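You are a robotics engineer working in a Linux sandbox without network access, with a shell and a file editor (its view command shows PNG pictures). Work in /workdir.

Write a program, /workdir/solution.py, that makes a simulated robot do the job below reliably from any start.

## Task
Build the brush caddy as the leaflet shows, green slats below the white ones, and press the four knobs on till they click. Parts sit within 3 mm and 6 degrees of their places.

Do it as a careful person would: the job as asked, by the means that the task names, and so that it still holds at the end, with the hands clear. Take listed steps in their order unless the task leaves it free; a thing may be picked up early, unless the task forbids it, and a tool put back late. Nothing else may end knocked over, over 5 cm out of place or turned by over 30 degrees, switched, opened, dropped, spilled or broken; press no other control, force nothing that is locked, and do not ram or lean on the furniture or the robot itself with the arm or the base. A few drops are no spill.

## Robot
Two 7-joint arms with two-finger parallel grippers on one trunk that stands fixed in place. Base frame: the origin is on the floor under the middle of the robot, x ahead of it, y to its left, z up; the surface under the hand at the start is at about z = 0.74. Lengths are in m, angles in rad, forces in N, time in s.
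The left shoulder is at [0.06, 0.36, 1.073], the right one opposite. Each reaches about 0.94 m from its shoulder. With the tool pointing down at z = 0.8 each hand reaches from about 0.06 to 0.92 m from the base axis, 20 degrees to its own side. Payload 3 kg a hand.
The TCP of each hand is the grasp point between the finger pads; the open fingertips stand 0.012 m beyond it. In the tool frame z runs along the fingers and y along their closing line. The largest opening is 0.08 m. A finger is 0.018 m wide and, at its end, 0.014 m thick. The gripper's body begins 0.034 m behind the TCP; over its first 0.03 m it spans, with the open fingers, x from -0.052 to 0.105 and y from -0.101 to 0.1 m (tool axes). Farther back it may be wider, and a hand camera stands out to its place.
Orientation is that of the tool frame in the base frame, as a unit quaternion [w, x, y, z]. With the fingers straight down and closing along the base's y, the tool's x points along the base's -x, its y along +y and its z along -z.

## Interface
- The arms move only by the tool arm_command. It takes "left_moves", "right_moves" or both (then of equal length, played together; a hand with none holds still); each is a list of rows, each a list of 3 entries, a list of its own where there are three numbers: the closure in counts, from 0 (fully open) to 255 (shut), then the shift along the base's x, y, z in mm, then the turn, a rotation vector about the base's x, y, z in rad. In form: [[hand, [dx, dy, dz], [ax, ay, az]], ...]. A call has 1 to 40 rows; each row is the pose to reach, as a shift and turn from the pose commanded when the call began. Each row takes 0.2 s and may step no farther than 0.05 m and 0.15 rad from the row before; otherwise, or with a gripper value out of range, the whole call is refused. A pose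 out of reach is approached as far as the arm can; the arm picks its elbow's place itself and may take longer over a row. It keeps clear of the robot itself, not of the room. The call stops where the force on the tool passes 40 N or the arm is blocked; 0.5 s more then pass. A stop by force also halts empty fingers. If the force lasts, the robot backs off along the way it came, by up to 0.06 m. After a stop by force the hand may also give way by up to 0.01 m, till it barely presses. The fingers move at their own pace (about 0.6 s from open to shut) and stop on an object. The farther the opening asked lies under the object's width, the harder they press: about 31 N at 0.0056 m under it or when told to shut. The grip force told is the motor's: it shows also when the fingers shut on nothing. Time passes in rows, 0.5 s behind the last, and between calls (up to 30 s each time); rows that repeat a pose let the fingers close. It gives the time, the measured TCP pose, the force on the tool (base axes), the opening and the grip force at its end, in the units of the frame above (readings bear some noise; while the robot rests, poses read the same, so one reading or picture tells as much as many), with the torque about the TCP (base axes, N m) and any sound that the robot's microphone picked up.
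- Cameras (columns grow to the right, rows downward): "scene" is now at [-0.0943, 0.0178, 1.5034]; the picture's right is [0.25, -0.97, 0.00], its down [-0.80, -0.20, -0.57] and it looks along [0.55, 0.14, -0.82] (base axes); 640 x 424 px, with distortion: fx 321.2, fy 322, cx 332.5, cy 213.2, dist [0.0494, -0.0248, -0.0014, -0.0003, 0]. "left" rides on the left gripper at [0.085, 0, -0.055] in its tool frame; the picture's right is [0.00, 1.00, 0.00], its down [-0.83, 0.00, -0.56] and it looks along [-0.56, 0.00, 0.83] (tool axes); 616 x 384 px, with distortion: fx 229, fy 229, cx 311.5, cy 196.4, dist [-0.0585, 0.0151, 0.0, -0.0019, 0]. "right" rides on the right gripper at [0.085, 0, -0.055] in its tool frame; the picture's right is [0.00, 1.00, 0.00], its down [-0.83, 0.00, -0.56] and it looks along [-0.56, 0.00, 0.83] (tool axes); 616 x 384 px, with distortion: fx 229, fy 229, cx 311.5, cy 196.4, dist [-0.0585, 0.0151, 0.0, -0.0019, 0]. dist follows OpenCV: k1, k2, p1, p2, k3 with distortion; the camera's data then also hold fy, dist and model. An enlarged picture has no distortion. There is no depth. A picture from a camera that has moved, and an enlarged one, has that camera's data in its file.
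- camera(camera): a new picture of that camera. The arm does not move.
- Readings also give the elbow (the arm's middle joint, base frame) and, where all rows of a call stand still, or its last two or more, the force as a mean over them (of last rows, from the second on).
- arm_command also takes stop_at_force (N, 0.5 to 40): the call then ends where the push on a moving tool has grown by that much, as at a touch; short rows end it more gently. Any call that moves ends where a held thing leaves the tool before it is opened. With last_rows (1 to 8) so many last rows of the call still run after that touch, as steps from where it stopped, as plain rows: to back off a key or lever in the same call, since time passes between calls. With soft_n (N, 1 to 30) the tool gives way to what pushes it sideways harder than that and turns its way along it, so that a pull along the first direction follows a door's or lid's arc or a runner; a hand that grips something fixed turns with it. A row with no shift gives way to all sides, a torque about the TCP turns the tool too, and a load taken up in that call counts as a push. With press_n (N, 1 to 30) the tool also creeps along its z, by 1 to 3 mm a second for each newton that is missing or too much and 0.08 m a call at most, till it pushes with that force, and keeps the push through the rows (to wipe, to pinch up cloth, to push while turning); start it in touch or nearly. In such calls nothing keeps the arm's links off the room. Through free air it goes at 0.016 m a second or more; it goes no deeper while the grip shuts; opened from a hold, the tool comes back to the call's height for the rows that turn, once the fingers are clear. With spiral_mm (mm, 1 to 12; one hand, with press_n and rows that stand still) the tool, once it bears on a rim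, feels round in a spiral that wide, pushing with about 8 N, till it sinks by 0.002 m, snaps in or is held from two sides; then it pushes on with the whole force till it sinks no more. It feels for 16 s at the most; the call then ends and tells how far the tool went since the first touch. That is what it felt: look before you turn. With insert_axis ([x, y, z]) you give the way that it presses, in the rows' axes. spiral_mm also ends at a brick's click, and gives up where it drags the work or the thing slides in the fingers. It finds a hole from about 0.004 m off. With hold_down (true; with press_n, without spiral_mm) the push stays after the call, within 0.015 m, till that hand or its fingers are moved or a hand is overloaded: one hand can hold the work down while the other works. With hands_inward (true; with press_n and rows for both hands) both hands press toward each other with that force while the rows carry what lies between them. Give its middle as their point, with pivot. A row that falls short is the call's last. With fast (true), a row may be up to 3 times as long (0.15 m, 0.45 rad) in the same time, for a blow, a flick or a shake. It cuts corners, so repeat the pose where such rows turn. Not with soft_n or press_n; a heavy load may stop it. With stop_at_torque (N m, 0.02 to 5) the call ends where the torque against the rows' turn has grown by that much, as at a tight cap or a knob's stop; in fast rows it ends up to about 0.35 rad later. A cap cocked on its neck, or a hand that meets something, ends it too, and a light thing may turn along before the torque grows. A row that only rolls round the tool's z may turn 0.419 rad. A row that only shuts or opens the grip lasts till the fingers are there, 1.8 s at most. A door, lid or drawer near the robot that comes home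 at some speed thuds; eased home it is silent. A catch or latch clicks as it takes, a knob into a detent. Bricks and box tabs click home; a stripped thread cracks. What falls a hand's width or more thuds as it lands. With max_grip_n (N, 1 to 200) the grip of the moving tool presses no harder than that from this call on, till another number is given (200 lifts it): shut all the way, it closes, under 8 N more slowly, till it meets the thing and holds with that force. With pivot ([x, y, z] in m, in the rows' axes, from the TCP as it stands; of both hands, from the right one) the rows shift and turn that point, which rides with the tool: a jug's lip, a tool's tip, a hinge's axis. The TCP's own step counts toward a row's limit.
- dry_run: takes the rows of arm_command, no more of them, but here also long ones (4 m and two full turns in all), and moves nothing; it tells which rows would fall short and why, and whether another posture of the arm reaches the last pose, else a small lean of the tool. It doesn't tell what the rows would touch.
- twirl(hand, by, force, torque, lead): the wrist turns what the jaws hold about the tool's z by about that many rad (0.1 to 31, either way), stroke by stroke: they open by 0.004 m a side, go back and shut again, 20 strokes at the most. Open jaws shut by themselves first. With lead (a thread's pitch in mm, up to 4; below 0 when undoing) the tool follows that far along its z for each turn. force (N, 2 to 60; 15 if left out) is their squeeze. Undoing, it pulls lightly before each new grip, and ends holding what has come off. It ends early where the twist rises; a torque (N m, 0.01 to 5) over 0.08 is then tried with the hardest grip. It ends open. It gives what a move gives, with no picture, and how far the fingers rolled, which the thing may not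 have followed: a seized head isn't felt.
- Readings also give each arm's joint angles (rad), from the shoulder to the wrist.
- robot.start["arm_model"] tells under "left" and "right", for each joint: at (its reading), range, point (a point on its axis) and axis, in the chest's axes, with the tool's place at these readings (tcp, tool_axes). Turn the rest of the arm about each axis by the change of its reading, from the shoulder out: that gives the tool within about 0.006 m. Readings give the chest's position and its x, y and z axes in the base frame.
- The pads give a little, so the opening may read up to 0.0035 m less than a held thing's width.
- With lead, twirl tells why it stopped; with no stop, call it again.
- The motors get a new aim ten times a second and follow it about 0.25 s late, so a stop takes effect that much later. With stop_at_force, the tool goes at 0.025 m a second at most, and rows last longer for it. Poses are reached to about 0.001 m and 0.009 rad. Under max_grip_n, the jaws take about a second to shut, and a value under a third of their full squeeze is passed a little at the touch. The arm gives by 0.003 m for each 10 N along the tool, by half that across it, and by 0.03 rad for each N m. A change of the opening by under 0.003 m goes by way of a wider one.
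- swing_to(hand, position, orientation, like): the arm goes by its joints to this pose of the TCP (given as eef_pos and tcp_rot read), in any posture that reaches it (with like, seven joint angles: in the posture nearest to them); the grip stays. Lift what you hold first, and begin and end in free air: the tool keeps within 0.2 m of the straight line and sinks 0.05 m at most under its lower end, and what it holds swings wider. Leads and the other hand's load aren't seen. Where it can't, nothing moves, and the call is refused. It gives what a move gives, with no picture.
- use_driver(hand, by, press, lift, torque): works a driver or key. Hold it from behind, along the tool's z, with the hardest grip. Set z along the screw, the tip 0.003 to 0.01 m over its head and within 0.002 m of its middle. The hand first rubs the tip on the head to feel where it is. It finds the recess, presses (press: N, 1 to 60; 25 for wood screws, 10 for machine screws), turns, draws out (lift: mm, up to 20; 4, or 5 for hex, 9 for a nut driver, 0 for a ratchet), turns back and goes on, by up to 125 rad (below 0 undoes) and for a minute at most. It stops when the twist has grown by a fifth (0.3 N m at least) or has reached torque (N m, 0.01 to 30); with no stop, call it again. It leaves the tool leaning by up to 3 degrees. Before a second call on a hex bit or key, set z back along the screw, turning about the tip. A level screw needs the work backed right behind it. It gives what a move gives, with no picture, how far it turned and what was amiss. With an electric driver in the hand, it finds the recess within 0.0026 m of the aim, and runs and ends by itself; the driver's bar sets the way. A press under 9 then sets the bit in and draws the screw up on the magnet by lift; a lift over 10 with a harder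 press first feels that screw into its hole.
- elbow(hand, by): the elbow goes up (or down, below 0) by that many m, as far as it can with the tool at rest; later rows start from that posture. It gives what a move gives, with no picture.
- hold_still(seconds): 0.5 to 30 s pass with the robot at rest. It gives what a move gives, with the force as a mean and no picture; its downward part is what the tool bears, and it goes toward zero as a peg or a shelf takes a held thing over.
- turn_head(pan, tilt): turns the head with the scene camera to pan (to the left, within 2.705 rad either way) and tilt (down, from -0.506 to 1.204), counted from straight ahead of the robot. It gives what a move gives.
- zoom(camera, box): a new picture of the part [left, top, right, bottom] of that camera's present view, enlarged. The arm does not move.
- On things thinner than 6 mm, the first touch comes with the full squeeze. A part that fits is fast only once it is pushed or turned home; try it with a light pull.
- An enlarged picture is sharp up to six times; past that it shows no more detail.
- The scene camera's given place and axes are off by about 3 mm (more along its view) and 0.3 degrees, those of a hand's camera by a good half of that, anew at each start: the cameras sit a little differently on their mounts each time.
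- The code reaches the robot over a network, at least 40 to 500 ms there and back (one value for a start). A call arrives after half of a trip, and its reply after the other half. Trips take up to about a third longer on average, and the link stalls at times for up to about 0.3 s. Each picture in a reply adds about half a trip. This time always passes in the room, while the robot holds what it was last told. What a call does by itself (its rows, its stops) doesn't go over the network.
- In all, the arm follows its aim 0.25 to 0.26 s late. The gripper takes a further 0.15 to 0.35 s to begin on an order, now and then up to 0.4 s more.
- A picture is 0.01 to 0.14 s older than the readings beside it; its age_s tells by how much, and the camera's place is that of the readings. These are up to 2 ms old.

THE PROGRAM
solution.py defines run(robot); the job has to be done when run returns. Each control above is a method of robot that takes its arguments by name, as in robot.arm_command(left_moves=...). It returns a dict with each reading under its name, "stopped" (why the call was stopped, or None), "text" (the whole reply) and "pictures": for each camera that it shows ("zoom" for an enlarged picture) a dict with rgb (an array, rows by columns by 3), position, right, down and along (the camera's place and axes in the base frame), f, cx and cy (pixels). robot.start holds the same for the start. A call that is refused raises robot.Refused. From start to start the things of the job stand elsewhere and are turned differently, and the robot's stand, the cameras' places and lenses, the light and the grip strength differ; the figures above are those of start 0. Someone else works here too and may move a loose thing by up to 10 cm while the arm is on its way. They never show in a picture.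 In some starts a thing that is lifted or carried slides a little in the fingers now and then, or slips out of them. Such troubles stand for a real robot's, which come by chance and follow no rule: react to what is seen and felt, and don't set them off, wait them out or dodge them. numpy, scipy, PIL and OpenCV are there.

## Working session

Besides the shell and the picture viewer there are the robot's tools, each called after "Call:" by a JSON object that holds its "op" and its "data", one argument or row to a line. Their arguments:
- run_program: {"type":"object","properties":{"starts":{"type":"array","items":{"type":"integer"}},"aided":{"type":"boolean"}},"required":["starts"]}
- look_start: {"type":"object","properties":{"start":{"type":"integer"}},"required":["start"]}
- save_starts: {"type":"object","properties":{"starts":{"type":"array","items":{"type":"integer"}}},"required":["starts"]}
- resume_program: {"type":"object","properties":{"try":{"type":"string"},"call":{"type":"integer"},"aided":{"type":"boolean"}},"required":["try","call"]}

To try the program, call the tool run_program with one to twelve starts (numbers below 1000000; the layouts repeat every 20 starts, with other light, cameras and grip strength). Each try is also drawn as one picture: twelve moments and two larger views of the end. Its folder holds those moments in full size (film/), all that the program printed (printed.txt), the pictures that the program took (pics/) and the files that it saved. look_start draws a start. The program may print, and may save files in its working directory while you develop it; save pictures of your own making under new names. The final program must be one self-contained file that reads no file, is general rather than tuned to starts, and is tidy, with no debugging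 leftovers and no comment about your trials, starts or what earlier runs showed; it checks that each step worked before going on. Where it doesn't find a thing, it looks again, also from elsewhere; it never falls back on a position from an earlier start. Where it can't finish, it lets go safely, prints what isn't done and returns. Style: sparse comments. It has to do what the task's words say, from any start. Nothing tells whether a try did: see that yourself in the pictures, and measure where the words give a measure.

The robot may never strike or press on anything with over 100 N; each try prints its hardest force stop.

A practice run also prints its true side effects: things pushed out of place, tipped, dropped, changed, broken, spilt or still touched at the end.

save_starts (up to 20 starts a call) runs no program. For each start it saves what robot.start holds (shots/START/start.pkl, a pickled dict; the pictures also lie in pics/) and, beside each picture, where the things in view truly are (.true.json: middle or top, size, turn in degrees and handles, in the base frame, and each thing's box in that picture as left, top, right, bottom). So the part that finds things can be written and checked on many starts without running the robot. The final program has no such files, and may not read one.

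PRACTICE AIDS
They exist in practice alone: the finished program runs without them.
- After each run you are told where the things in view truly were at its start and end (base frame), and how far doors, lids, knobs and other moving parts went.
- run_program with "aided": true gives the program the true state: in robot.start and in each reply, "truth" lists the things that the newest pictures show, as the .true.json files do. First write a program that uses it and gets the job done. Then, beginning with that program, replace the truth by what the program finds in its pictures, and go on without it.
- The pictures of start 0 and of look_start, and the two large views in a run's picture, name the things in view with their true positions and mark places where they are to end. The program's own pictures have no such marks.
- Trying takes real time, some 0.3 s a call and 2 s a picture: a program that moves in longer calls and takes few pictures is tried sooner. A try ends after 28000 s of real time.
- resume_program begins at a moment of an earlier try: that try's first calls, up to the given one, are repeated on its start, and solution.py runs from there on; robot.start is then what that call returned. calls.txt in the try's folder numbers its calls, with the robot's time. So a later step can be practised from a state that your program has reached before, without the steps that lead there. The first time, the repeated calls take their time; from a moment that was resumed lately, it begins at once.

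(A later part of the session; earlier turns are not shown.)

```bash
cd /workdir && ls -la . src dev && cat src/10_geo.py
```

```text
.:
total 48
drwxr-xr-x  8 agent agent 4096 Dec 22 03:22 .
drwxr-xr-x 22 root  root  4096 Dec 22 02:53 ..
drwxr-xr-x  2 agent agent 4096 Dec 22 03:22 dev
-rw-r--r--  1 agent agent  325 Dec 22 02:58 mont.py
drwxr-xr-x  2 agent agent 4096 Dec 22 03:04 pics
drwxr-xr-x 14 agent agent 4096 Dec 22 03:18 runs
drwxr-xr-x 22 agent agent 4096 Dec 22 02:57 shots
-rw-r--r--  1 agent agent 5134 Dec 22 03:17 solution.py
drwxr-xr-x  2 agent agent 4096 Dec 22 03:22 src
drwxr-xr-x  3 agent agent 4096 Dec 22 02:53 start0

dev:
total 56
drwxr-xr-x 2 agent agent 4096 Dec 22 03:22 .
drwxr-xr-x 8 agent agent 4096 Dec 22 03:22 ..
-rw-r--r-- 1 agent agent 1592 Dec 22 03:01 e1.py
-rw-r--r-- 1 agent agent 1730 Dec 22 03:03 e2.py
-rw-r--r-- 1 agent agent 2368 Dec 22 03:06 e3.py
-rw-r--r-- 1 agent agent 2110 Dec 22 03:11 e4.py
-rw-r--r-- 1 agent agent 2178 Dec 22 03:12 e5.py
-rw-r--r-- 1 agent agent 1867 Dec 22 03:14 e6.py
-rw-r--r-- 1 agent agent 2538 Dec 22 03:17 e7.py
-rw-r--r-- 1 agent agent  993 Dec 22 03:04 grid.py
-rw-r--r-- 1 agent agent  557 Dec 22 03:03 meas.py
-rw-r--r-- 1 agent agent  757 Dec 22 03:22 t1.py
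-rw-r--r-- 1 agent agent 3420 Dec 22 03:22 tl.py
-rw-r--r-- 1 agent agent 2596 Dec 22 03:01 xlib.py

src:
total 40
drwxr-xr-x 2 agent agent 4096 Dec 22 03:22 .
drwxr-xr-x 8 agent agent 4096 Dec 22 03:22 ..
-rw-r--r-- 1 agent agent 5282 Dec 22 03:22 10_geo.py
-rw-r--r-- 1 agent agent 8748 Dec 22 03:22 20_models.py
-rw-r--r-- 1 agent agent 9956 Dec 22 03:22 30_view.py
"""Builds the brush caddy: posts, green slats, white slats, handle board, rails, knobs."""
import itertools

import cv2
import numpy as np
from scipy import ndimage
from scipy.linalg import eigh
from scipy.spatial.transform import Rotation

MM = 1e-3
DEG = np.pi / 180
TABLE = 0.74
HANDS = ("left", "right")
OTHER = {"left": "right", "right": "left"}
SIDE = {"left": 1, "right": -1}
X, Y, Z = np.eye(3)
DOWN = np.diag([-1.0, 1.0, -1.0])
CORNERS = np.array(list(itertools.product((-1, 1), repeat=3)), float)


# ---------------------------------------------------------------- geometry

def rot(vector):
    return Rotation.from_rotvec(vector).as_matrix()


def rotvec(R):
    return Rotation.from_matrix(R).as_rotvec()


def frame(p=(0, 0, 0), R=np.eye(3)):
    p, R = np.asarray(p, float), np.asarray(R, float)
    T = np.zeros(np.broadcast_shapes(p.shape[:-1], R.shape[:-2]) + (4, 4))
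    T[..., :3, :3], T[..., :3, 3], T[..., 3, 3] = R, p, 1
    return T


def turn(axis, degrees):
    return frame(R=rot(axis * degrees * DEG))


def nudge(d):
    """Frame for a small shift and turn (x, y, z, rx, ry, rz)."""
    d = np.asarray(d, float)
    return frame(d[..., :3], rot(d[..., 3:]))


def shifted(T, d):
    return frame(d) @ T


inv = np.linalg.inv


def apply(T, P):
    return P @ np.swapaxes(T[..., :3, :3], -1, -2) + T[..., None, :3, 3]


def unit(v):
    return v / (np.linalg.norm(v, axis=-1, keepdims=True) + 1e-12)


def ramp(v, low, high):
    return np.clip((v - low) / (high - low), 0, 1)


def apart(A, B):
    """Distance and angle between two frames."""
    return np.linalg.norm(A[:3, 3] - B[:3, 3]), np.linalg.norm(rotvec(A[:3, :3].T @ B[:3, :3]))


class Boxes:
    """Oriented boxes: frames (..., n, 4, 4) and half sizes (n, 3)."""

    def __init__(self, frames, half):
        self.frames, self.half = frames, half

    @staticmethod
    def spans(*spans):
        s = np.array(spans, float).reshape(-1, 3, 2) * MM
        return Boxes(frame(s.mean(2)), np.abs(s[..., 1] - s[..., 0]) / 2)

    @staticmethod
    def join(many):
        many = [Boxes.spans(), *many]
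        return Boxes(np.concatenate([b.frames for b in many]), np.concatenate([b.half for b in many]))

    def at(self, T):
        return Boxes(T[..., None, :, :] @ self.frames, self.half)

    def grown(self, by):
        return Boxes(self.frames, self.half + by)

    def corners(self):
        return apply(self.frames, CORNERS * self.half[:, None])

    def local(self, P):
        return (P - self.frames[:, None, :3, 3]) @ self.frames[:, :3, :3]

    def contain(self, P):
        return (np.abs(self.local(P)) < self.half[:, None]).all(2).any(0)

    def distance(self, P):
        out = np.maximum(np.abs(self.local(P)) - self.half[:, None], 0)
        return np.linalg.norm(out, axis=2).min(0, initial=1.0)

    def hide(self, P, eye, beyond=False):
        """Which points have a box between them and the eye, or else behind them."""
        if not len(P):
            return np.zeros(0, bool)
        middle = P.mean(0)
        ray = eye - middle
        centre = self.frames[:, :3, 3] - middle
        along = np.clip(centre @ ray / (ray @ ray), 0, 1)
        near = np.linalg.norm(centre - along[:, None] * ray, axis=1) < (
            np.linalg.norm(self.half, axis=1) + np.linalg.norm(P - middle, axis=1).max())
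        some = self if beyond else Boxes(self.frames[near], self.half[near])
        a = some.local(P)
        d = (some.local(eye[None]) - a) * (-1 if beyond else 1)
        d = np.where(np.abs(d) < 1e-9, 1e-9, d)
        t0, t1 = (-some.half[:, None] - a) / d, (some.half[:, None] - a) / d
        enter, leave = np.minimum(t0, t1).max(2), np.maximum(t0, t1).min(2)
        return ((enter < leave) & (leave > 0) & (enter < 1)).any(0)

    def gap(self, other, cap=0.03):
        """Lower bound on the distance to the other boxes, one value per leading pose."""
        lead = self.frames.shape[:-3]
        A = self.frames.reshape(-1, len(self.half), 4, 4)
        B = other.frames
        reach_a = (np.abs(A[..., :3, :3]) @ self.half[:, :, None])[..., 0]
        reach_b = (np.abs(B[:, :3, :3]) @ other.half[:, :, None])[..., 0]
        delta = B[:, :3, 3] - A[:, :, None, :3, 3]
        n, i, j = np.nonzero((np.abs(delta) - reach_a[:, :, None] - reach_b).max(3, initial=-1) < cap)
        Ra = A[n, i, :3, :3]
        C = np.swapaxes(Ra, 1, 2) @ B[j, :3, :3]
        t = np.einsum("nij,ni->nj", Ra, delta[n, i, j])
        a, b, M = self.half[i], other.half[j], np.abs(C)
        sep = np.maximum((np.abs(t) - a - np.einsum("nij,nj->ni", M, b)).max(1),
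                         (np.abs(np.einsum("nij,ni->nj", C, t)) - b - np.einsum("nij,ni->nj", M, a)).max(1))
        for u, v in itertools.product(range(3), repeat=2):
            u1, u2, v1, v2 = (u + 1) % 3, (u + 2) % 3, (v + 1) % 3, (v + 2) % 3
            size = np.sqrt(np.maximum(1 - C[:, u, v] ** 2, 0))
            s = (np.abs(t[:, u2] * C[:, u1, v] - t[:, u1] * C[:, u2, v]) - a[:, u1] * M[:, u2, v]
                 - a[:, u2] * M[:, u1, v] - b[:, v1] * M[:, u, v2] - b[:, v2] * M[:, u, v1])
            sep = np.maximum(sep, np.where(size > 0.05, s / np.maximum(size, 0.05), -1))
        out = np.full(len(A), float(cap))
        np.minimum.at(out, n, sep)
        return out.reshape(lead)
```

```bash
cd /workdir && cat src/20_models.py src/30_view.py
```

```text
# ---------------------------------------------------------------- models (sizes in mm)

def mirror(axes, *spans):
    spans = [tuple(s) for s in spans]
    for axis in axes:
        k = "xyz".index(axis) * 2
        spans += [s[:k] + (-s[k + 1], -s[k]) + s[k + 2:] for s in spans]
    return spans


class Shape:
    """A union of boxes with sampled edges and faces. Fillers stand for rounded bits and carry no samples."""

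    def __init__(self, name, solid, filler=(), hull=None, step=2.0, same=(), rests=()):
        self.name = name
        self.solid = solid if isinstance(solid, Boxes) else Boxes.spans(*solid)
        self.body = Boxes.join([self.solid, Boxes.spans(*filler)])
        self.hull = Boxes.spans(*hull) if hull else self.body
        self.same = np.array([np.eye(4), *same])
        self.tips = self.body.corners().reshape(-1, 3)
        self.middle = (self.tips.max(0) + self.tips.min(0)) / 2
        self.radius = np.linalg.norm(self.tips - self.middle, axis=1).max()
        self.rests = [self.resting(T) for T in (np.eye(4), *rests)]
        self.sample(step * MM)

    def resting(self, T):
        return shifted(T, -Z * apply(T, self.tips)[:, 2].min())

    def sample(self, step):
        edges, faces = [], []
        eps = 0.05 * MM
        for T, half in zip(self.solid.frames, self.solid.half):
            axes, centre = T[:3, :3].T, T[:3, 3]

            def marks(k, pitch):
                n = max(1, round(2 * half[k] / pitch))
                return ((np.arange(n) + 0.5) / n * 2 - 1) * half[k]

            for k, su, sv in itertools.product(range(3), (-1, 1), (-1, 1)):
                u, v = (k + 1) % 3, (k + 2) % 3
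                a, b = axes[u] * su, axes[v] * sv
                pitch = step * np.clip(np.sqrt(half[k] / (6 * step)), 0.6, 2.5)
                P = centre + a * half[u] + b * half[v] + marks(k, pitch)[:, None] * axes[k]
                free = ~np.any([self.body.contain(P + eps * d) for d in (a + b, a - b, b - a)], 0)
                edges += [(p, axes[k], a, b) for p in P[free]]
            for k, s in itertools.product(range(3), (-1, 1)):
                u, v = (k + 1) % 3, (k + 2) % 3
                grid = np.array(list(itertools.product(marks(u, 3 * step), marks(v, 3 * step))))
                P = centre + s * half[k] * axes[k] + grid @ axes[[u, v]]
                area = 4 * half[u] * half[v] / len(P)
                faces += [(p, s * axes[k] * area) for p in P[~self.body.contain(P + eps * s * axes[k])]]
        self.edges, self.faces = np.array(edges), np.array(faces)

    def edges_from(self, eye):
        """Visible edge points with their direction and outward side, and which are on the outline."""
        P, D, A, B = self.edges.transpose(1, 0, 2)
        look = unit(eye - P)
        fa, fb = (A * look).sum(1), (B * look).sum(1)
        keep = (np.maximum(fa, fb) > 0.05) & (np.abs((D * look).sum(1)) < 0.97)
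        keep[keep] = ~self.body.hide((P + 0.05 * MM * (A + B))[keep], eye)
        out = unit(np.cross(D, look))
        out *= np.sign((out * (A + B)).sum(1))[:, None]
        outline = np.minimum(fa, fb) < 0
        outline[keep] &= ~self.body.hide((P + 1.5 * MM * out)[keep], eye, beyond=True)
        return P[keep], D[keep], out[keep], outline[keep]

    def faces_from(self, eye):
        """Visible surface points and the area that each stands for."""
        P, N = self.faces.transpose(1, 0, 2)
        area = (N * unit(eye - P)).sum(1)
        keep = area > 0
        keep[keep] = ~self.body.hide((P + 0.05 * MM * unit(N))[keep], eye)
        return P[keep], area[keep]


class Ball(Shape):
    def __init__(self, name, radius, foot, **more):
        self.size = radius * MM
        r = radius * 0.8
        super().__init__(name, [(-r, r, -r, r, -foot, radius)],
                         hull=[(-radius, radius, -radius, radius, -foot, radius)], **more)

    def ring(self, eye, share, n):
        look, far = unit(eye), np.linalg.norm(eye)
        u = unit(np.cross(look, [0.6, 0.5, 0.1]))
        v = np.cross(look, u)
        a = np.arange(n)[:, None] * 2 * np.pi / n
        out = np.cos(a) * u + np.sin(a) * v
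        back = self.size ** 2 / far
        return look * back + out * share * np.sqrt(self.size ** 2 - back ** 2), np.cross(look, out), out

    def edges_from(self, eye):
        P, D, out = self.ring(eye, 1, 48)
        keep = P[:, 2] > -0.7 * self.size
        return P[keep], D[keep], out[keep], np.ones(keep.sum(), bool)

    def faces_from(self, eye):
        P = np.concatenate([self.ring(eye, 0.35, 6)[0], self.ring(eye, 0.75, 12)[0]])
        return P, np.full(len(P), np.pi * self.size ** 2 / len(P))


def slat(name, body, end):
    return Shape(name, [(-body, body, -6, 6, -17.4, 17.4), *mirror("x", (body, end, -3.1, 3.1, -19.4, 19.4))],
                 filler=mirror("xz", (body + 2, end - 2, -1.3, 1.3, 19.4, 21)),
                 hull=[(-body, body, -6, 6, -17.4, 17.4), *mirror("x", (body, end, -3.1, 3.1, -21, 21))],
                 same=FLIPS, rests=[turn(X, 90)])


FLIPS = [turn(X, 180), turn(Y, 180), turn(Z, 180)]
PEG_X, PEG_Y, DECK, POST_TOP = 92, 58, 12, 97
FLOOR = Shape("floor", mirror("y", (-107, 107, 7, 73, 0, DECK)) + mirror("x", (31, 107, -7, 7, 0, DECK))
              + mirror("xy", (PEG_X - 5, PEG_X + 5, PEG_Y - 5, PEG_Y + 5, DECK, 107.5)),
              filler=mirror("xy", (PEG_X - 3, PEG_X + 3, PEG_Y - 3, PEG_Y + 3, 107.5, 118)),
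              hull=[(-107, 107, -73, 73, 0, DECK)]
              + mirror("xy", (PEG_X - 5, PEG_X + 5, PEG_Y - 5, PEG_Y + 5, DECK, 118)),
              step=2.5, same=[turn(Z, 180)])
POST = Shape("post", [(*s, -42.5, 42.5) for s in (
    (-15, -5.8, -15, 15), (-5.8, 15, -15, -5.8), (-5.8, -3.7, 5.8, 15), (5.8, 15, -5.8, -3.7),
    (-3.7, 5.8, 5.8, 8), (5.8, 8, -3.7, 8), (3.7, 15, 8, 15), (8, 15, 3.7, 8))],
    hull=[(-15, 15, -15, 15, -42.5, 42.5)], same=[turn(unit(X + Y), 180)], rests=[turn(X, 90), turn(X, -90)])
LONG = slat("long slat", 76, 82.7)
SHORT = slat("short slat", 42, 48.6)
HANDLE = Shape("handle board", [(-84.5, 84.5, -6, 6, 12, 95), (-30, 30, -6, 6, 0, 12), (-65, 65, -6, 6, 95, 110.5),
                                (-40, 40, -6, 6, 135.5, 152), *mirror("x", (43, 65, -6, 6, 110.5, 127))],
               filler=mirror("x", (40, 62, -6, 6, 127, 146), (30, 43, -6, 6, 110.5, 135.5)),
               hull=[(-84.5, 84.5, -6, 6, 12, 95), (-30, 30, -6, 6, 0, 12), (-65, 65, -6, 6, 95, 110.5),
                     (-62, 62, -6, 6, 135.5, 152), *mirror("x", (34, 65, -6, 6, 110.5, 135.5))],
               step=2.5, same=[turn(Z, 180)], rests=[turn(X, 90)])
RAIL = Shape("top rail", [(-52, 52, -15, 15, -6, 6), *mirror("x", (64, 73, -15, 15, -6, 6)),
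                          *mirror("xy", (52, 64, 6, 15, -6, 6))],
             hull=[(-73, 73, -15, 15, -6, 6)], same=FLIPS, rests=[turn(X, 90)])
KNOB = Ball("knob", 12, 10, same=[turn(Z, a) for a in range(15, 360, 15)])
RACK = Shape("rack", [(-88, 88, -29.5, 29.5, 0, 7), *mirror("x", (76, 88, -29.5, 29.5, 7, 19), (30, 62, -29.5, 29.5, 7, 19)),
                      (-16, 16, -29.5, 29.5, 7, 19)], step=3, same=[turn(Z, 180)])
HOLDER = Shape("holder", [*mirror("y", (-69.5, 69.5, 7, 21.5, 0, 17)), *mirror("x", (31, 69.5, -7, 7, 0, 17))],
               step=3, same=[turn(Z, 180)])
LEAFLET = Shape("leaflet", Boxes.spans((0, 2, -211, 211, 0, 303)).at(turn(Y, 19.5)), step=6)
LEAFLET.hull = Boxes.join([Boxes.spans((0, 65, -211, 211, 0, 303)).at(turn(Y, 19.5)),
                           Boxes.spans((75, 210, -211, 211, 0, 200))])

PALM = Boxes.spans((-21, 21, -102, 102, -52, -34), (-26, 26, -104, 104, -75, -52), (-32, 32, -104, 104, -110, -75),
                   (-52, -27, -17, 17, -80, -43), (28, 78, -6, 6, -98, -68), (-45, 45, -45, 45, -260, -108),
                   (-43, 43, -95, 95, -152, -108))
LENS = Boxes.spans((74, 110, -14, 14, -82, -48))
CAMERA = frame([0.085, 0, -0.055], np.array([[0, 1, 0], [-0.8264, 0, -0.5631], [-0.5631, 0, 0.8264]]).T)


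def fingers(opening):
    w = opening / 2 / MM
    return Boxes.spans(*mirror("y", (-9, 9, w, w + 14, -7, 9), (-7, 7, w, w + 14, 9, 12),
                               (-10, 10, w + 4, w + 20, -16, -7), (-10.5, 10.5, w + 10, w + 25, -34, -16)))


def gripper(opening):
    return Boxes.join([PALM, LENS, fingers(opening)])


class Thing:
    def __init__(self, shape, colour, T):
        self.shape, self.colour, self.T = shape, colour, T

    def hull(self):
        return self.shape.hull.at(self.T)

    def centre(self):
        return apply(self.T, self.shape.middle[None])[0]

    def __str__(self):
        return f"{self.colour} {self.shape.name}" if self.shape in (LONG, SHORT) else self.shape.name


def hulls(things, without=()):
    return Boxes.join([t.hull() for t in things if t not in without])


# ---------------------------------------------------------------- pictures

def lookup(image, uv):
    """Bilinear samples of an image at pixel positions (..., 2)."""
    flat = np.ascontiguousarray(uv, np.float32).reshape(-1, 2)
    padded = np.pad(flat, ((0, -len(flat) % 1024 or 1024), (0, 0))).reshape(-1, 1024, 2)
    out = cv2.remap(image, padded, None, cv2.INTER_LINEAR, borderMode=cv2.BORDER_REPLICATE)
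    return out.reshape((-1,) + image.shape[2:])[:len(flat)].reshape(uv.shape[:-1] + image.shape[2:])


class View:
    """An undistorted picture with its camera, a map for each colour and what of the robot is in the way."""

    def __init__(self, picture, camera, mounts, screen):
        self.camera, self.mounts, self.screen = camera, mounts, screen
        axes = np.column_stack([picture[k] for k in ("right", "down", "along")])
        self.told = frame(picture["position"], Rotation.from_matrix(axes).as_matrix())
        self.f, self.c = picture["f"], np.array([picture["cx"], picture["cy"]])
        self.image = cv2.GaussianBlur(picture["rgb"].astype(np.float32), (0, 0), 0.7)
        self.size = np.array(self.image.shape[1::-1])
        self.colours = self.classify()

    @property
    def T(self):
        return self.told @ self.mounts[self.camera]

    def classify(self):
        some = self.image[::4, ::4].reshape(-1, 3) + 1
        grey = some[(some.min(1) > 0.72 * some.max(1)) & (some.max(1) > 30) & (some.max(1) < 150)]
        cast = np.median(grey / grey.mean(1, keepdims=True), 0) if len(grey) > 300 else np.ones(3)
        r, g, b = cv2.split((self.image / cast).astype(np.float32))

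        def tint(excess, level, low, high):
            strongest = cv2.dilate(excess, np.ones((5, 5), np.uint8))
            return ramp(excess / (level + 15), low, high) * ramp(excess / np.maximum(strongest, 1), 0.25, 0.55)

        green = tint(g - np.maximum(r, b), g, 0.06, 0.14)
        wood = tint(r - b, r, 0.15, 0.25) * ramp((r - g) / (r + 15), 0.02, 0.06)
        light = (r + g + b) / 3
        small = cv2.resize(light, None, fx=0.25, fy=0.25, interpolation=cv2.INTER_AREA)
        span = int(np.clip(0.07 * self.f / max(self.told[2, 3] - TABLE, 0.1) / 4, 7, 60)) | 1
        ground = cv2.morphologyEx(small, cv2.MORPH_OPEN, np.ones((span, span), np.uint8))
        ground = cv2.resize(cv2.blur(ground, (3, 3)), light.shape[::-1])
        tinted = ramp(np.maximum(g - np.maximum(r, b) - 0.06 * g, r - b - 0.16 * r), 0, 12)
        white = (1 - tinted) * ramp(light - ground, 30, 60) * ramp(light, 85, 115) * tint(light - ground, 0, 0, 1)
        return dict(green=green, wood=wood, white=white, bare=np.clip(1 - green - wood - white, 0, 1))

    def project(self, P):
        T = self.T
        Q = (P - T[:3, 3]) @ T[:3, :3]
        depth = np.maximum(Q[..., 2], 1e-3)
        return self.c + self.f * Q[..., :2] / depth[..., None], depth

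    def within(self, uv, border=2):
        return ((uv > border) & (uv < self.size - 1 - border)).all(-1)

    def shows(self, P, others):
        keep = self.within(self.project(P)[0])
        keep[keep] = ~Boxes.join([self.screen, others]).hide(P[keep], self.T[:3, 3])
        return keep

    def eye(self, thing):
        return apply(inv(thing.T), self.T[None, :3, 3])[0]

    def edges(self, thing, others):
        P, D, out, outline = thing.shape.edges_from(self.eye(thing))
        R = thing.T[:3, :3].T
        P, D, out = apply(thing.T, P), D @ R, out @ R
        keep = self.shows(P + 0.3 * MM * out, others)
        return P[keep], D[keep], out[keep], outline[keep]

    def faces(self, thing, others):
        P, area = thing.shape.faces_from(self.eye(thing))
        P = apply(thing.T, P)
        keep = self.shows(P, others)
        return P[keep], area[keep]

    def normals(self, P, D, out):
        uv, depth = self.project(P)
        along = unit(self.project(P + D * MM)[0] - uv)
        normal = along[:, ::-1] * [1, -1]
        normal *= np.sign(((self.project(P + out * MM)[0] - uv) * normal).sum(1, keepdims=True))
        return uv, depth, along, normal

    def match(self, thing, others, reach):
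        """For each visible edge point: how far outward the picture's edge lies, and how clear it is."""
        P, D, out, outline = self.edges(thing, others)
        if not len(P):
            return None
        uv, depth, along, normal = self.normals(P, D, out)
        scale = self.f / depth
        spread = np.maximum(reach * scale, 1.0)[:, None]
        n = int(min(2 * spread.max(), 40)) + 4
        steps = np.arange(-n, n + 1.0)
        line = uv[:, None] + steps[:, None] * normal[:, None]
        colour = sum(lookup(self.image, line + k * along[:, None]) for k in (-1.5, 0, 1.5)) / 3
        own = lookup(self.colours[thing.colour], line)
        slope = np.linalg.norm(colour[:, 4:-2] - colour[:, 2:-4], axis=2)
        level = colour[:, 3:-3].mean(2) + 40
        inner, outer = own[:, :-6], own[:, 6:]
        if thing.colour == "white":
            inner = np.maximum(inner, 0.5 * (colour[:, :-6].mean(2) > colour[:, 6:].mean(2)))
        fitting = np.where(outline[:, None], (0.1 + inner) * (1.3 - outer), 0.1 + 0.5 * np.minimum(inner, outer))
        left, here, right = slope[:, :-2], slope[:, 1:-1], slope[:, 2:]
        clear = (ramp(slope / level, 0.02, 0.5) ** 0.5 * fitting)[:, 1:-1] * ((here >= left) & (here > right))
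        steps = steps[4:-4]
        best = (clear * np.exp(-0.5 * (steps / spread) ** 2) * (np.abs(steps) < 2.5 * spread)).argmax(1)
        pick = np.arange(len(P)), best
        bend = np.minimum(left[pick] - 2 * here[pick] + right[pick], -1e-6)
        offset = steps[best] + np.clip(0.5 * (left[pick] - right[pick]) / bend, -0.5, 0.5)
        T = self.T
        pull = np.column_stack([normal, -((uv - self.c) * normal).sum(1) / self.f]) @ T[:3, :3].T
        return dict(P=P, pull=pull, miss=offset / scale, clear=np.minimum(clear[pick], 1) * (best > 0),
                    pixel=1 / scale, outline=outline)


# ---------------------------------------------------------------- fitting models to pictures

FLAT = (0, 1, 5)
IN_JAWS = (0, 2, 4)


def lever(m, origin, axes):
    """Change of each edge's miss with a shift and turn about the origin, in the given axes."""
    return np.hstack([m["pull"] @ axes, np.cross(m["P"] - origin, m["pull"]) @ axes])


def trust(m, reach):
    noise = 0.25 * MM + 0.4 * m["pixel"]
    width = np.maximum(reach, 1.2 * noise)
    return m["clear"] * np.where(m["outline"], 1, 0.4) / (1 + (m["miss"] / width) ** 2) ** 2 / noise ** 2


def matches(views, group, things, reach):
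    for thing in group:
        others = hulls(things, [thing]) if len(group) == 1 else Boxes.join(
            [t.shape.body.at(t.T) if t in group else t.hull() for t in things if t is not thing])
        for view in views:
            m = view.match(thing, others, reach)
            if m:
                yield view, m


def refine(views, group, things, axes, loose, reaches=(4, 2.5, 1.5, 0.8, 0.5)):
    """Moves the group as one body onto the pictures' edges. loose: how far it may be off along each of the axes."""
    origin, total = group[0].centre(), np.zeros(6)
    prior = np.diag(1 / np.maximum(loose, 1e-6) ** 2)
    for reach in np.array(reaches) * MM:
        found = [m for _, m in matches(views, group, things, reach)]
        if not found:
            return
        m = {k: np.concatenate([f[k] for f in found]) for k in found[0]}
        J, miss, step = lever(m, origin, axes), m["miss"], np.zeros(6)
        for share in (1.5, 1, 0.7, 0.5):
            w = trust(dict(m, miss=miss - J @ step), reach * share) / 4
            step = np.linalg.solve(J.T * w @ J + prior, J.T @ (w * miss) - prior @ total)
        total += step
        basis = frame(origin, axes)
        for thing in group:
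            thing.T = basis @ nudge(step) @ inv(basis) @ thing.T
        origin = origin + axes @ step[:3]


def support(views, group, things, axes, free, slack=0.7 * MM):
    """Share of the expected edges that is seen, in the worst-supported direction, and share of the right colour."""
    found = [m for _, m in matches(views, group, things, slack)]
    if not found:
        return 0.0, 0.0
    m = {k: np.concatenate([f[k] for f in found]) for k in found[0]}
    J = lever(m, group[0].centre(), axes)[:, free]
    J = J / np.where(np.array(free) > 2, group[0].shape.radius, 1)
    w = np.where(m["outline"], 1, 0.3)
    hit = (np.abs(m["miss"]) < slack + 0.6 * m["pixel"]) * ramp(m["clear"], 0.03, 0.15)
    edges = eigh(J.T * (w * hit) @ J, J.T * w @ J + 0.3 * np.eye(len(free)), eigvals_only=True)[0]
    good = total = 1e-12
    for thing, view in itertools.product(group, views):
        P, area = view.faces(thing, hulls(things, [thing]))
        good += area @ lookup(view.colours[thing.colour], view.project(P)[0])
        total += area.sum()
    return edges, good / (total + 20 * MM ** 2)


def calibrate(views, floor, things, mounts):
    """Corrects how the cameras sit on their mounts, from views of the caddy's floor."""
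    names = sorted({v.camera for v in views})
    loose = np.r_[0.02, 0.02, 0.001, 1e-4, 1e-4, 0.1, np.tile([0.002] * 3 + [0.004] * 3, len(names))]
    prior, total = np.diag(1 / loose ** 2), np.zeros(len(loose))
    for reach in np.array([5, 4, 3, 2, 1.2, 0.8, 0.5, 0.4]) * MM:
        H, b = prior.copy(), -prior @ total
        for view, m in matches(views, [floor], things, reach):
            J = np.zeros((len(m["P"]), len(loose)))
            k = 6 + 6 * names.index(view.camera)
            J[:, :6] = lever(m, floor.T[:3, 3], floor.T[:3, :3])
            J[:, k:k + 6] = -lever(m, view.T[:3, 3], view.T[:3, :3])
            w = trust(m, reach) / 4
            H += J.T * w @ J
            b += J.T @ (w * m["miss"])
        step = np.linalg.solve(H, b)
        total += step
        floor.T = floor.T @ nudge(step[:6])
        for name, d in zip(names, step[6:].reshape(-1, 6)):
            mounts[name] = mounts[name] @ nudge(d)
```

```bash
cd /workdir && cat dev/tl.py dev/t1.py dev/xlib.py dev/e4.py
```

```text
import glob,pickle,sys,time
for f in sorted(glob.glob('/workdir/src/[1-6]*.py')): exec(compile(open(f).read(),f,'exec'))
np.set_printoptions(precision=2,suppress=True,linewidth=200)
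def qpose(rd,h):
    q=rd[h+'_tcp_rot']; return frame(rd[h+'_eef_pos'],Rotation.from_quat(q[1:]+q[:1]).as_matrix())
def loadviews(D):
    mounts={c:np.eye(4) for c in ('left','right','scene')}; out=[]
    for v in D['views']:
        h=v['hand']; rd=v['read']; o=OTHER[h]
        scr=Boxes.join([Boxes.join([PALM,fingers(rd[h+'_grip_width']).grown(1.5*MM)]).at(qpose(rd,h)) , gripper(rd[o+'_grip_width']).at(qpose(rd,o))])
        scr=Boxes(np.delete(scr.frames,4,0),np.delete(scr.half,4,0))
        V=View(v['pic'],h,mounts,scr); V.tag=v['tag']; out.append(V)
    return out,mounts
def truththings(tr):
    out=[]
    for t in tr:
        n=t['name']; c=np.array(t['centre']); R=turn(Z,t['yaw'])
        sh={'caddy floor':FLOOR,'grooved post':POST,'long slat':LONG,'short slat':SHORT,'handle board':HANDLE,'top rail':RAIL}[n]
        if sh is RAIL: R=R@turn(Z,90)
        if t['tilt']>45: R=R@turn(X,90)
        T=shifted(R,c-R[:3,:3]@sh.middle)
        out.append(Thing(sh,'wood' if sh in(FLOOR,POST,HANDLE) else 'green',T))
    return out
def draw(view,things,which=None,scale=1,crop=None):
    im=cv2.resize(np.clip(view.image,0,255).astype(np.uint8),None,fx=scale,fy=scale,interpolation=cv2.INTER_CUBIC)
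    for t in (which or things):
        P,D,out,ol=view.edges(t,hulls(things,[t]))
        for (u,v),o in zip(view.project(P)[0],ol):
            cv2.circle(im,(int(((u+.5)*scale-.5)*16),int(((v+.5)*scale-.5)*16)),12,(255,0,0) if o else (0,200,255),-1,cv2.LINE_AA,4)
    return im
def save(name,ims,cols=2):
    h=max(i.shape[0] for i in ims); w=max(i.shape[1] for i in ims)
    W=np.zeros((h*((len(ims)+cols-1)//cols),w*cols,3),np.uint8)
    for k,i in enumerate(ims): W[k//cols*h:k//cols*h+i.shape[0],k%cols*w:k%cols*w+i.shape[1]]=i
    cv2.imwrite('/workdir/pics/'+name+'.png',W[:,:,::-1])
def classim(v):
    c=v.colours; return (np.clip(c['green'][...,None]*[0,255,0]+c['wood'][...,None]*[255,120,0]+c['white'][...,None]*[255,255,255],0,255)).astype(np.uint8)
def dims(pairs,ncoef=None):
    # least-squares offset of each model face (folded by sign) from edge misses. pairs: (view, thing, things)
    rows=[];keys={}
    for v,t,th in pairs:
        m=v.match(t,hulls(th,[t]),1.0*MM)
        if not m: continue
        L=apply(inv(t.T),m['P']); g=m['pull']@t.T[:3,:3]; E=t.shape.edges
        idx=np.linalg.norm(L[:,None]-E[None,:,0],axis=2).argmin(1)
        for i,j in enumerate(idx):
            if m['clear'][i]<.15 or not m['outline'][i]: continue
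            r={}
            for n in E[j,2:]:
                k=int(abs(n).argmax()); c=E[j,0,k]*1000
                fold=t.shape is POST or (k==2 and t.shape in (FLOOR,HANDLE,RACK,HOLDER,LEAFLET))
                key=('xyz'[k],round(c if fold else abs(c),1)); r[keys.setdefault(key,len(keys))]=g[i,k]*(1 if fold else np.sign(c))
            rows.append((r,m['miss'][i]*1000))
    A=np.zeros((len(rows),len(keys)));b=np.array([r[1] for r in rows])
    for i,(r,_) in enumerate(rows):
        for k,x in r.items(): A[i,k]=x
    w=np.ones(len(b))
    for it in range(10):
        x=np.linalg.solve(A.T*w@A+.5*np.eye(len(keys)),A.T@(w*b)); w=1/(1+((b-A@x)/.25)**2)
    return ' '.join(f'{k[0]}{k[1]}:{x[i]:+.2f}({(A[:,i]**2).sum():.0f})' for k,i in sorted(keys.items()))
exec(open('/workdir/dev/tl.py').read())
ims=[];pairs=[]
for s in (20,21,22,23):
    D=pickle.load(open(f'runs/007_start{s}/data.pkl','rb')); views,mounts=loadviews(D); th=truththings(D['truth'])
    fl=[t for t in th if t.shape is FLOOR][0]; T0=fl.T.copy()
    cv=[v for v in views if v.tag=='calib']; t0=time.time()
    calibrate(cv,fl,th,mounts)
    print(s,round(time.time()-t0,1),'floor',(fl.T[:3,3]-T0[:3,3])*1000,[np.r_[mounts[h][:3,3]*1000,rotvec(mounts[h][:3,:3])*1000] for h in HANDS])
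    o=[]
    for v in cv:
        T=fl.T.copy(); refine([v],[fl],th,np.eye(3),np.array([.005,.005,0,0,0,.05]),(1,.5)); d=fl.T[:3,3]-T[:3,3]; fl.T=T
        o.append(np.linalg.norm(d)*1000); pairs.append((v,fl,th))
    print('   ',np.array(o))
print(dims(pairs))
import numpy as np, pickle, time
from PIL import Image
from scipy.spatial.transform import Rotation as Rot
DOWN=np.array([[-1.,0,0],[0,1,0],[0,0,-1]])
def Rz(a): return Rot.from_rotvec([0,0,a]).as_matrix()
def Ry(a): return Rot.from_rotvec([0,a,0]).as_matrix()
def Rx(a): return Rot.from_rotvec([a,0,0]).as_matrix()
def qm(q): return Rot.from_quat([q[1],q[2],q[3],q[0]]).as_matrix()
def mq(R):
    q=Rot.from_matrix(R).as_quat(); return [float(q[3]),float(q[0]),float(q[1]),float(q[2])]
CAM=np.array([0.085,0,-0.055])
class X:
    def __init__(s,robot):
        s.robot=robot; s.r=robot.start; s.g={'left':0,'right':0}; s.n=0
    def pose(s,h): return np.array(s.r[h+'_eef_pos']),qm(s.r[h+'_tcp_rot'])
    def move(s,h,p=None,R=None,g=None,step=0.04,hold=0,**kw):
        p0,R0=s.pose(h)
        p=p0 if p is None else np.array(p,float); R=R0 if R is None else R
        if g is not None: s.g[h]=g
        d=p-p0; w=Rot.from_matrix(R@R0.T).as_rotvec()
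        n=int(max(1,np.ceil(np.linalg.norm(d)/step),np.ceil(np.linalg.norm(w)/0.14)))
        rows=[[s.g[h],list(map(float,d*1000*min(i,n)/n)),list(map(float,w*min(i,n)/n))] for i in range(1,n+1+hold)]
        s.r=s.robot.arm_command(**{h+'_moves':rows},**kw)
        p1,R1=s.pose(h)
        print('move',h,'t',s.r['clock'],'err',np.round((p1-p)*1000,1),np.round(Rot.from_matrix(R1@R.T).as_rotvec(),3),'F',s.r[h+'_wrist_force'],'w',s.r[h+'_grip_width'],s.r['stopped'])
        return s.r
    def save(s,name,r):
        p=list(r['pictures'].values())[0]
        Image.fromarray(p['rgb']).save(name+'.png')
        pickle.dump({'pic':p,'read':{k:v for k,v in r.items() if k!='pictures'},'last':{k:v for k,v in s.r.items() if k!='pictures'}},open(name+'.pkl','wb'))
    def zoomat(s,name,cam,P,half):
        if cam=='scene': c=s.scene
        else:
            p,R=s.pose(cam)
            c=dict(position=p+R@CAM,right=R@[0,1,0],down=R@[-.8264,0,-.5631],along=R@[-.5631,0,.8264],f=229,cx=311.5,cy=196.4)
        d=np.array(P)-c['position']; z=d@c['along']
        u=c['cx']+c['f']*(d@c['right'])/z; v=c['cy']+c['f']*(d@c['down'])/z; hh=c['f']*half/z
        W,H=(640,424) if cam=='scene' else (616,384)
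        a=hh*W/H
        box=[int(max(0,u-a)),int(max(0,v-hh)),int(min(W,u+a)),int(min(H,v+hh))]
        r=s.robot.zoom(camera=cam,box=box); s.save(name,r); print(name,box,r['pictures']['zoom']['f'])
    def lookpose(s,P,dist,yaw,elev):
        # camera at dist from P, looking along heading yaw, elev below the horizon
        R=Rz(yaw)@Ry(elev-np.arcsin(.8264))@DOWN
        al=R@[-.5631,0,.8264]
        return np.array(P)-al*dist-R@CAM,R
def run(robot):
    x=X(robot); d=np.radians
    truth={}
    def note(r):
        for t in r.get('truth',[]): truth[(t['name'],tuple(t['centre']))]=t
    note(robot.start)
    cmd={h:x.pose(h) for h in ('left','right')}
    def go(**tg):
        n=1;dd={}
        for h,(p,R) in tg.items():
            dp=np.array(p)-cmd[h][0]; w=Rot.from_matrix(R@cmd[h][1].T).as_rotvec(); dd[h]=(dp,w)
            n=max(n,int(np.ceil(np.linalg.norm(dp)/.045)),int(np.ceil(np.linalg.norm(w)/.14)))
            cmd[h]=(np.array(p,float),R)
        x.r=robot.arm_command(**{h+'_moves':[[0,list(map(float,dp*1000*min(i,n)/n)),list(map(float,w*min(i,n)/n))] for i in range(1,n+2)] for h,(dp,w) in dd.items()})
        for h in tg:
            p,R=x.pose(h); print(h,x.r['clock'],np.round((p-cmd[h][0])*1000,1),np.round(Rot.from_matrix(R@cmd[h][1].T).as_rotvec(),3),x.r[h+'_joint angles'],x.r['stopped'])
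    views=[]
    def snap(h,box,tag):
        r=robot.zoom(camera=h,box=box); note(r)
        views.append(dict(tag=tag,hand=h,pic=r['pictures']['zoom'],read={k:v for k,v in x.r.items() if k not in('pictures','truth')},keys=list(r.keys())))
    go(**{h:([*cmd[h][0][:2],1.13],DOWN) for h in cmd})
    R=Ry(d(22))@DOWN
    def cp(cx,cy): return (np.array([cx,cy,1.17])-R@CAM,R)
    for a,b in [((.36,.42),(.36,-.14)),((.62,.42),(.62,-.14)),((.62,.14),(.62,-.42)),((.36,.14),(.36,-.42))]:
        go(left=cp(*a),right=cp(*b))
        for h in cmd: snap(h,[0,0,616,384],'survey')
    F=np.array([t['centre'] for t in truth.values() if t['name']=='caddy floor'][0]); F[2]=0.77
    park={'left':([0.3,0.52,1.15],DOWN),'right':([0.3,-0.52,1.15],DOWN)}
    for h,o,s in (('left','right',1),('right','left',-1)):
        for k,(yaw,el) in enumerate(((40*s,85),(-35*s,55),(-110*s,75),(-175*s,85))):
            tg={h:x.lookpose(F,0.33,d(yaw),d(el))}
            if k==0:
                if h=='right': go(left=([0.4,0.45,1.15],Rz(d(-90))@DOWN))
                tg[o]=park[o]
            go(**tg); snap(h,[170,110,452,286],'calib')
    pickle.dump(dict(views=views,truth=list(truth.values()),start=robot.start),open('data.pkl','wb'))
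```

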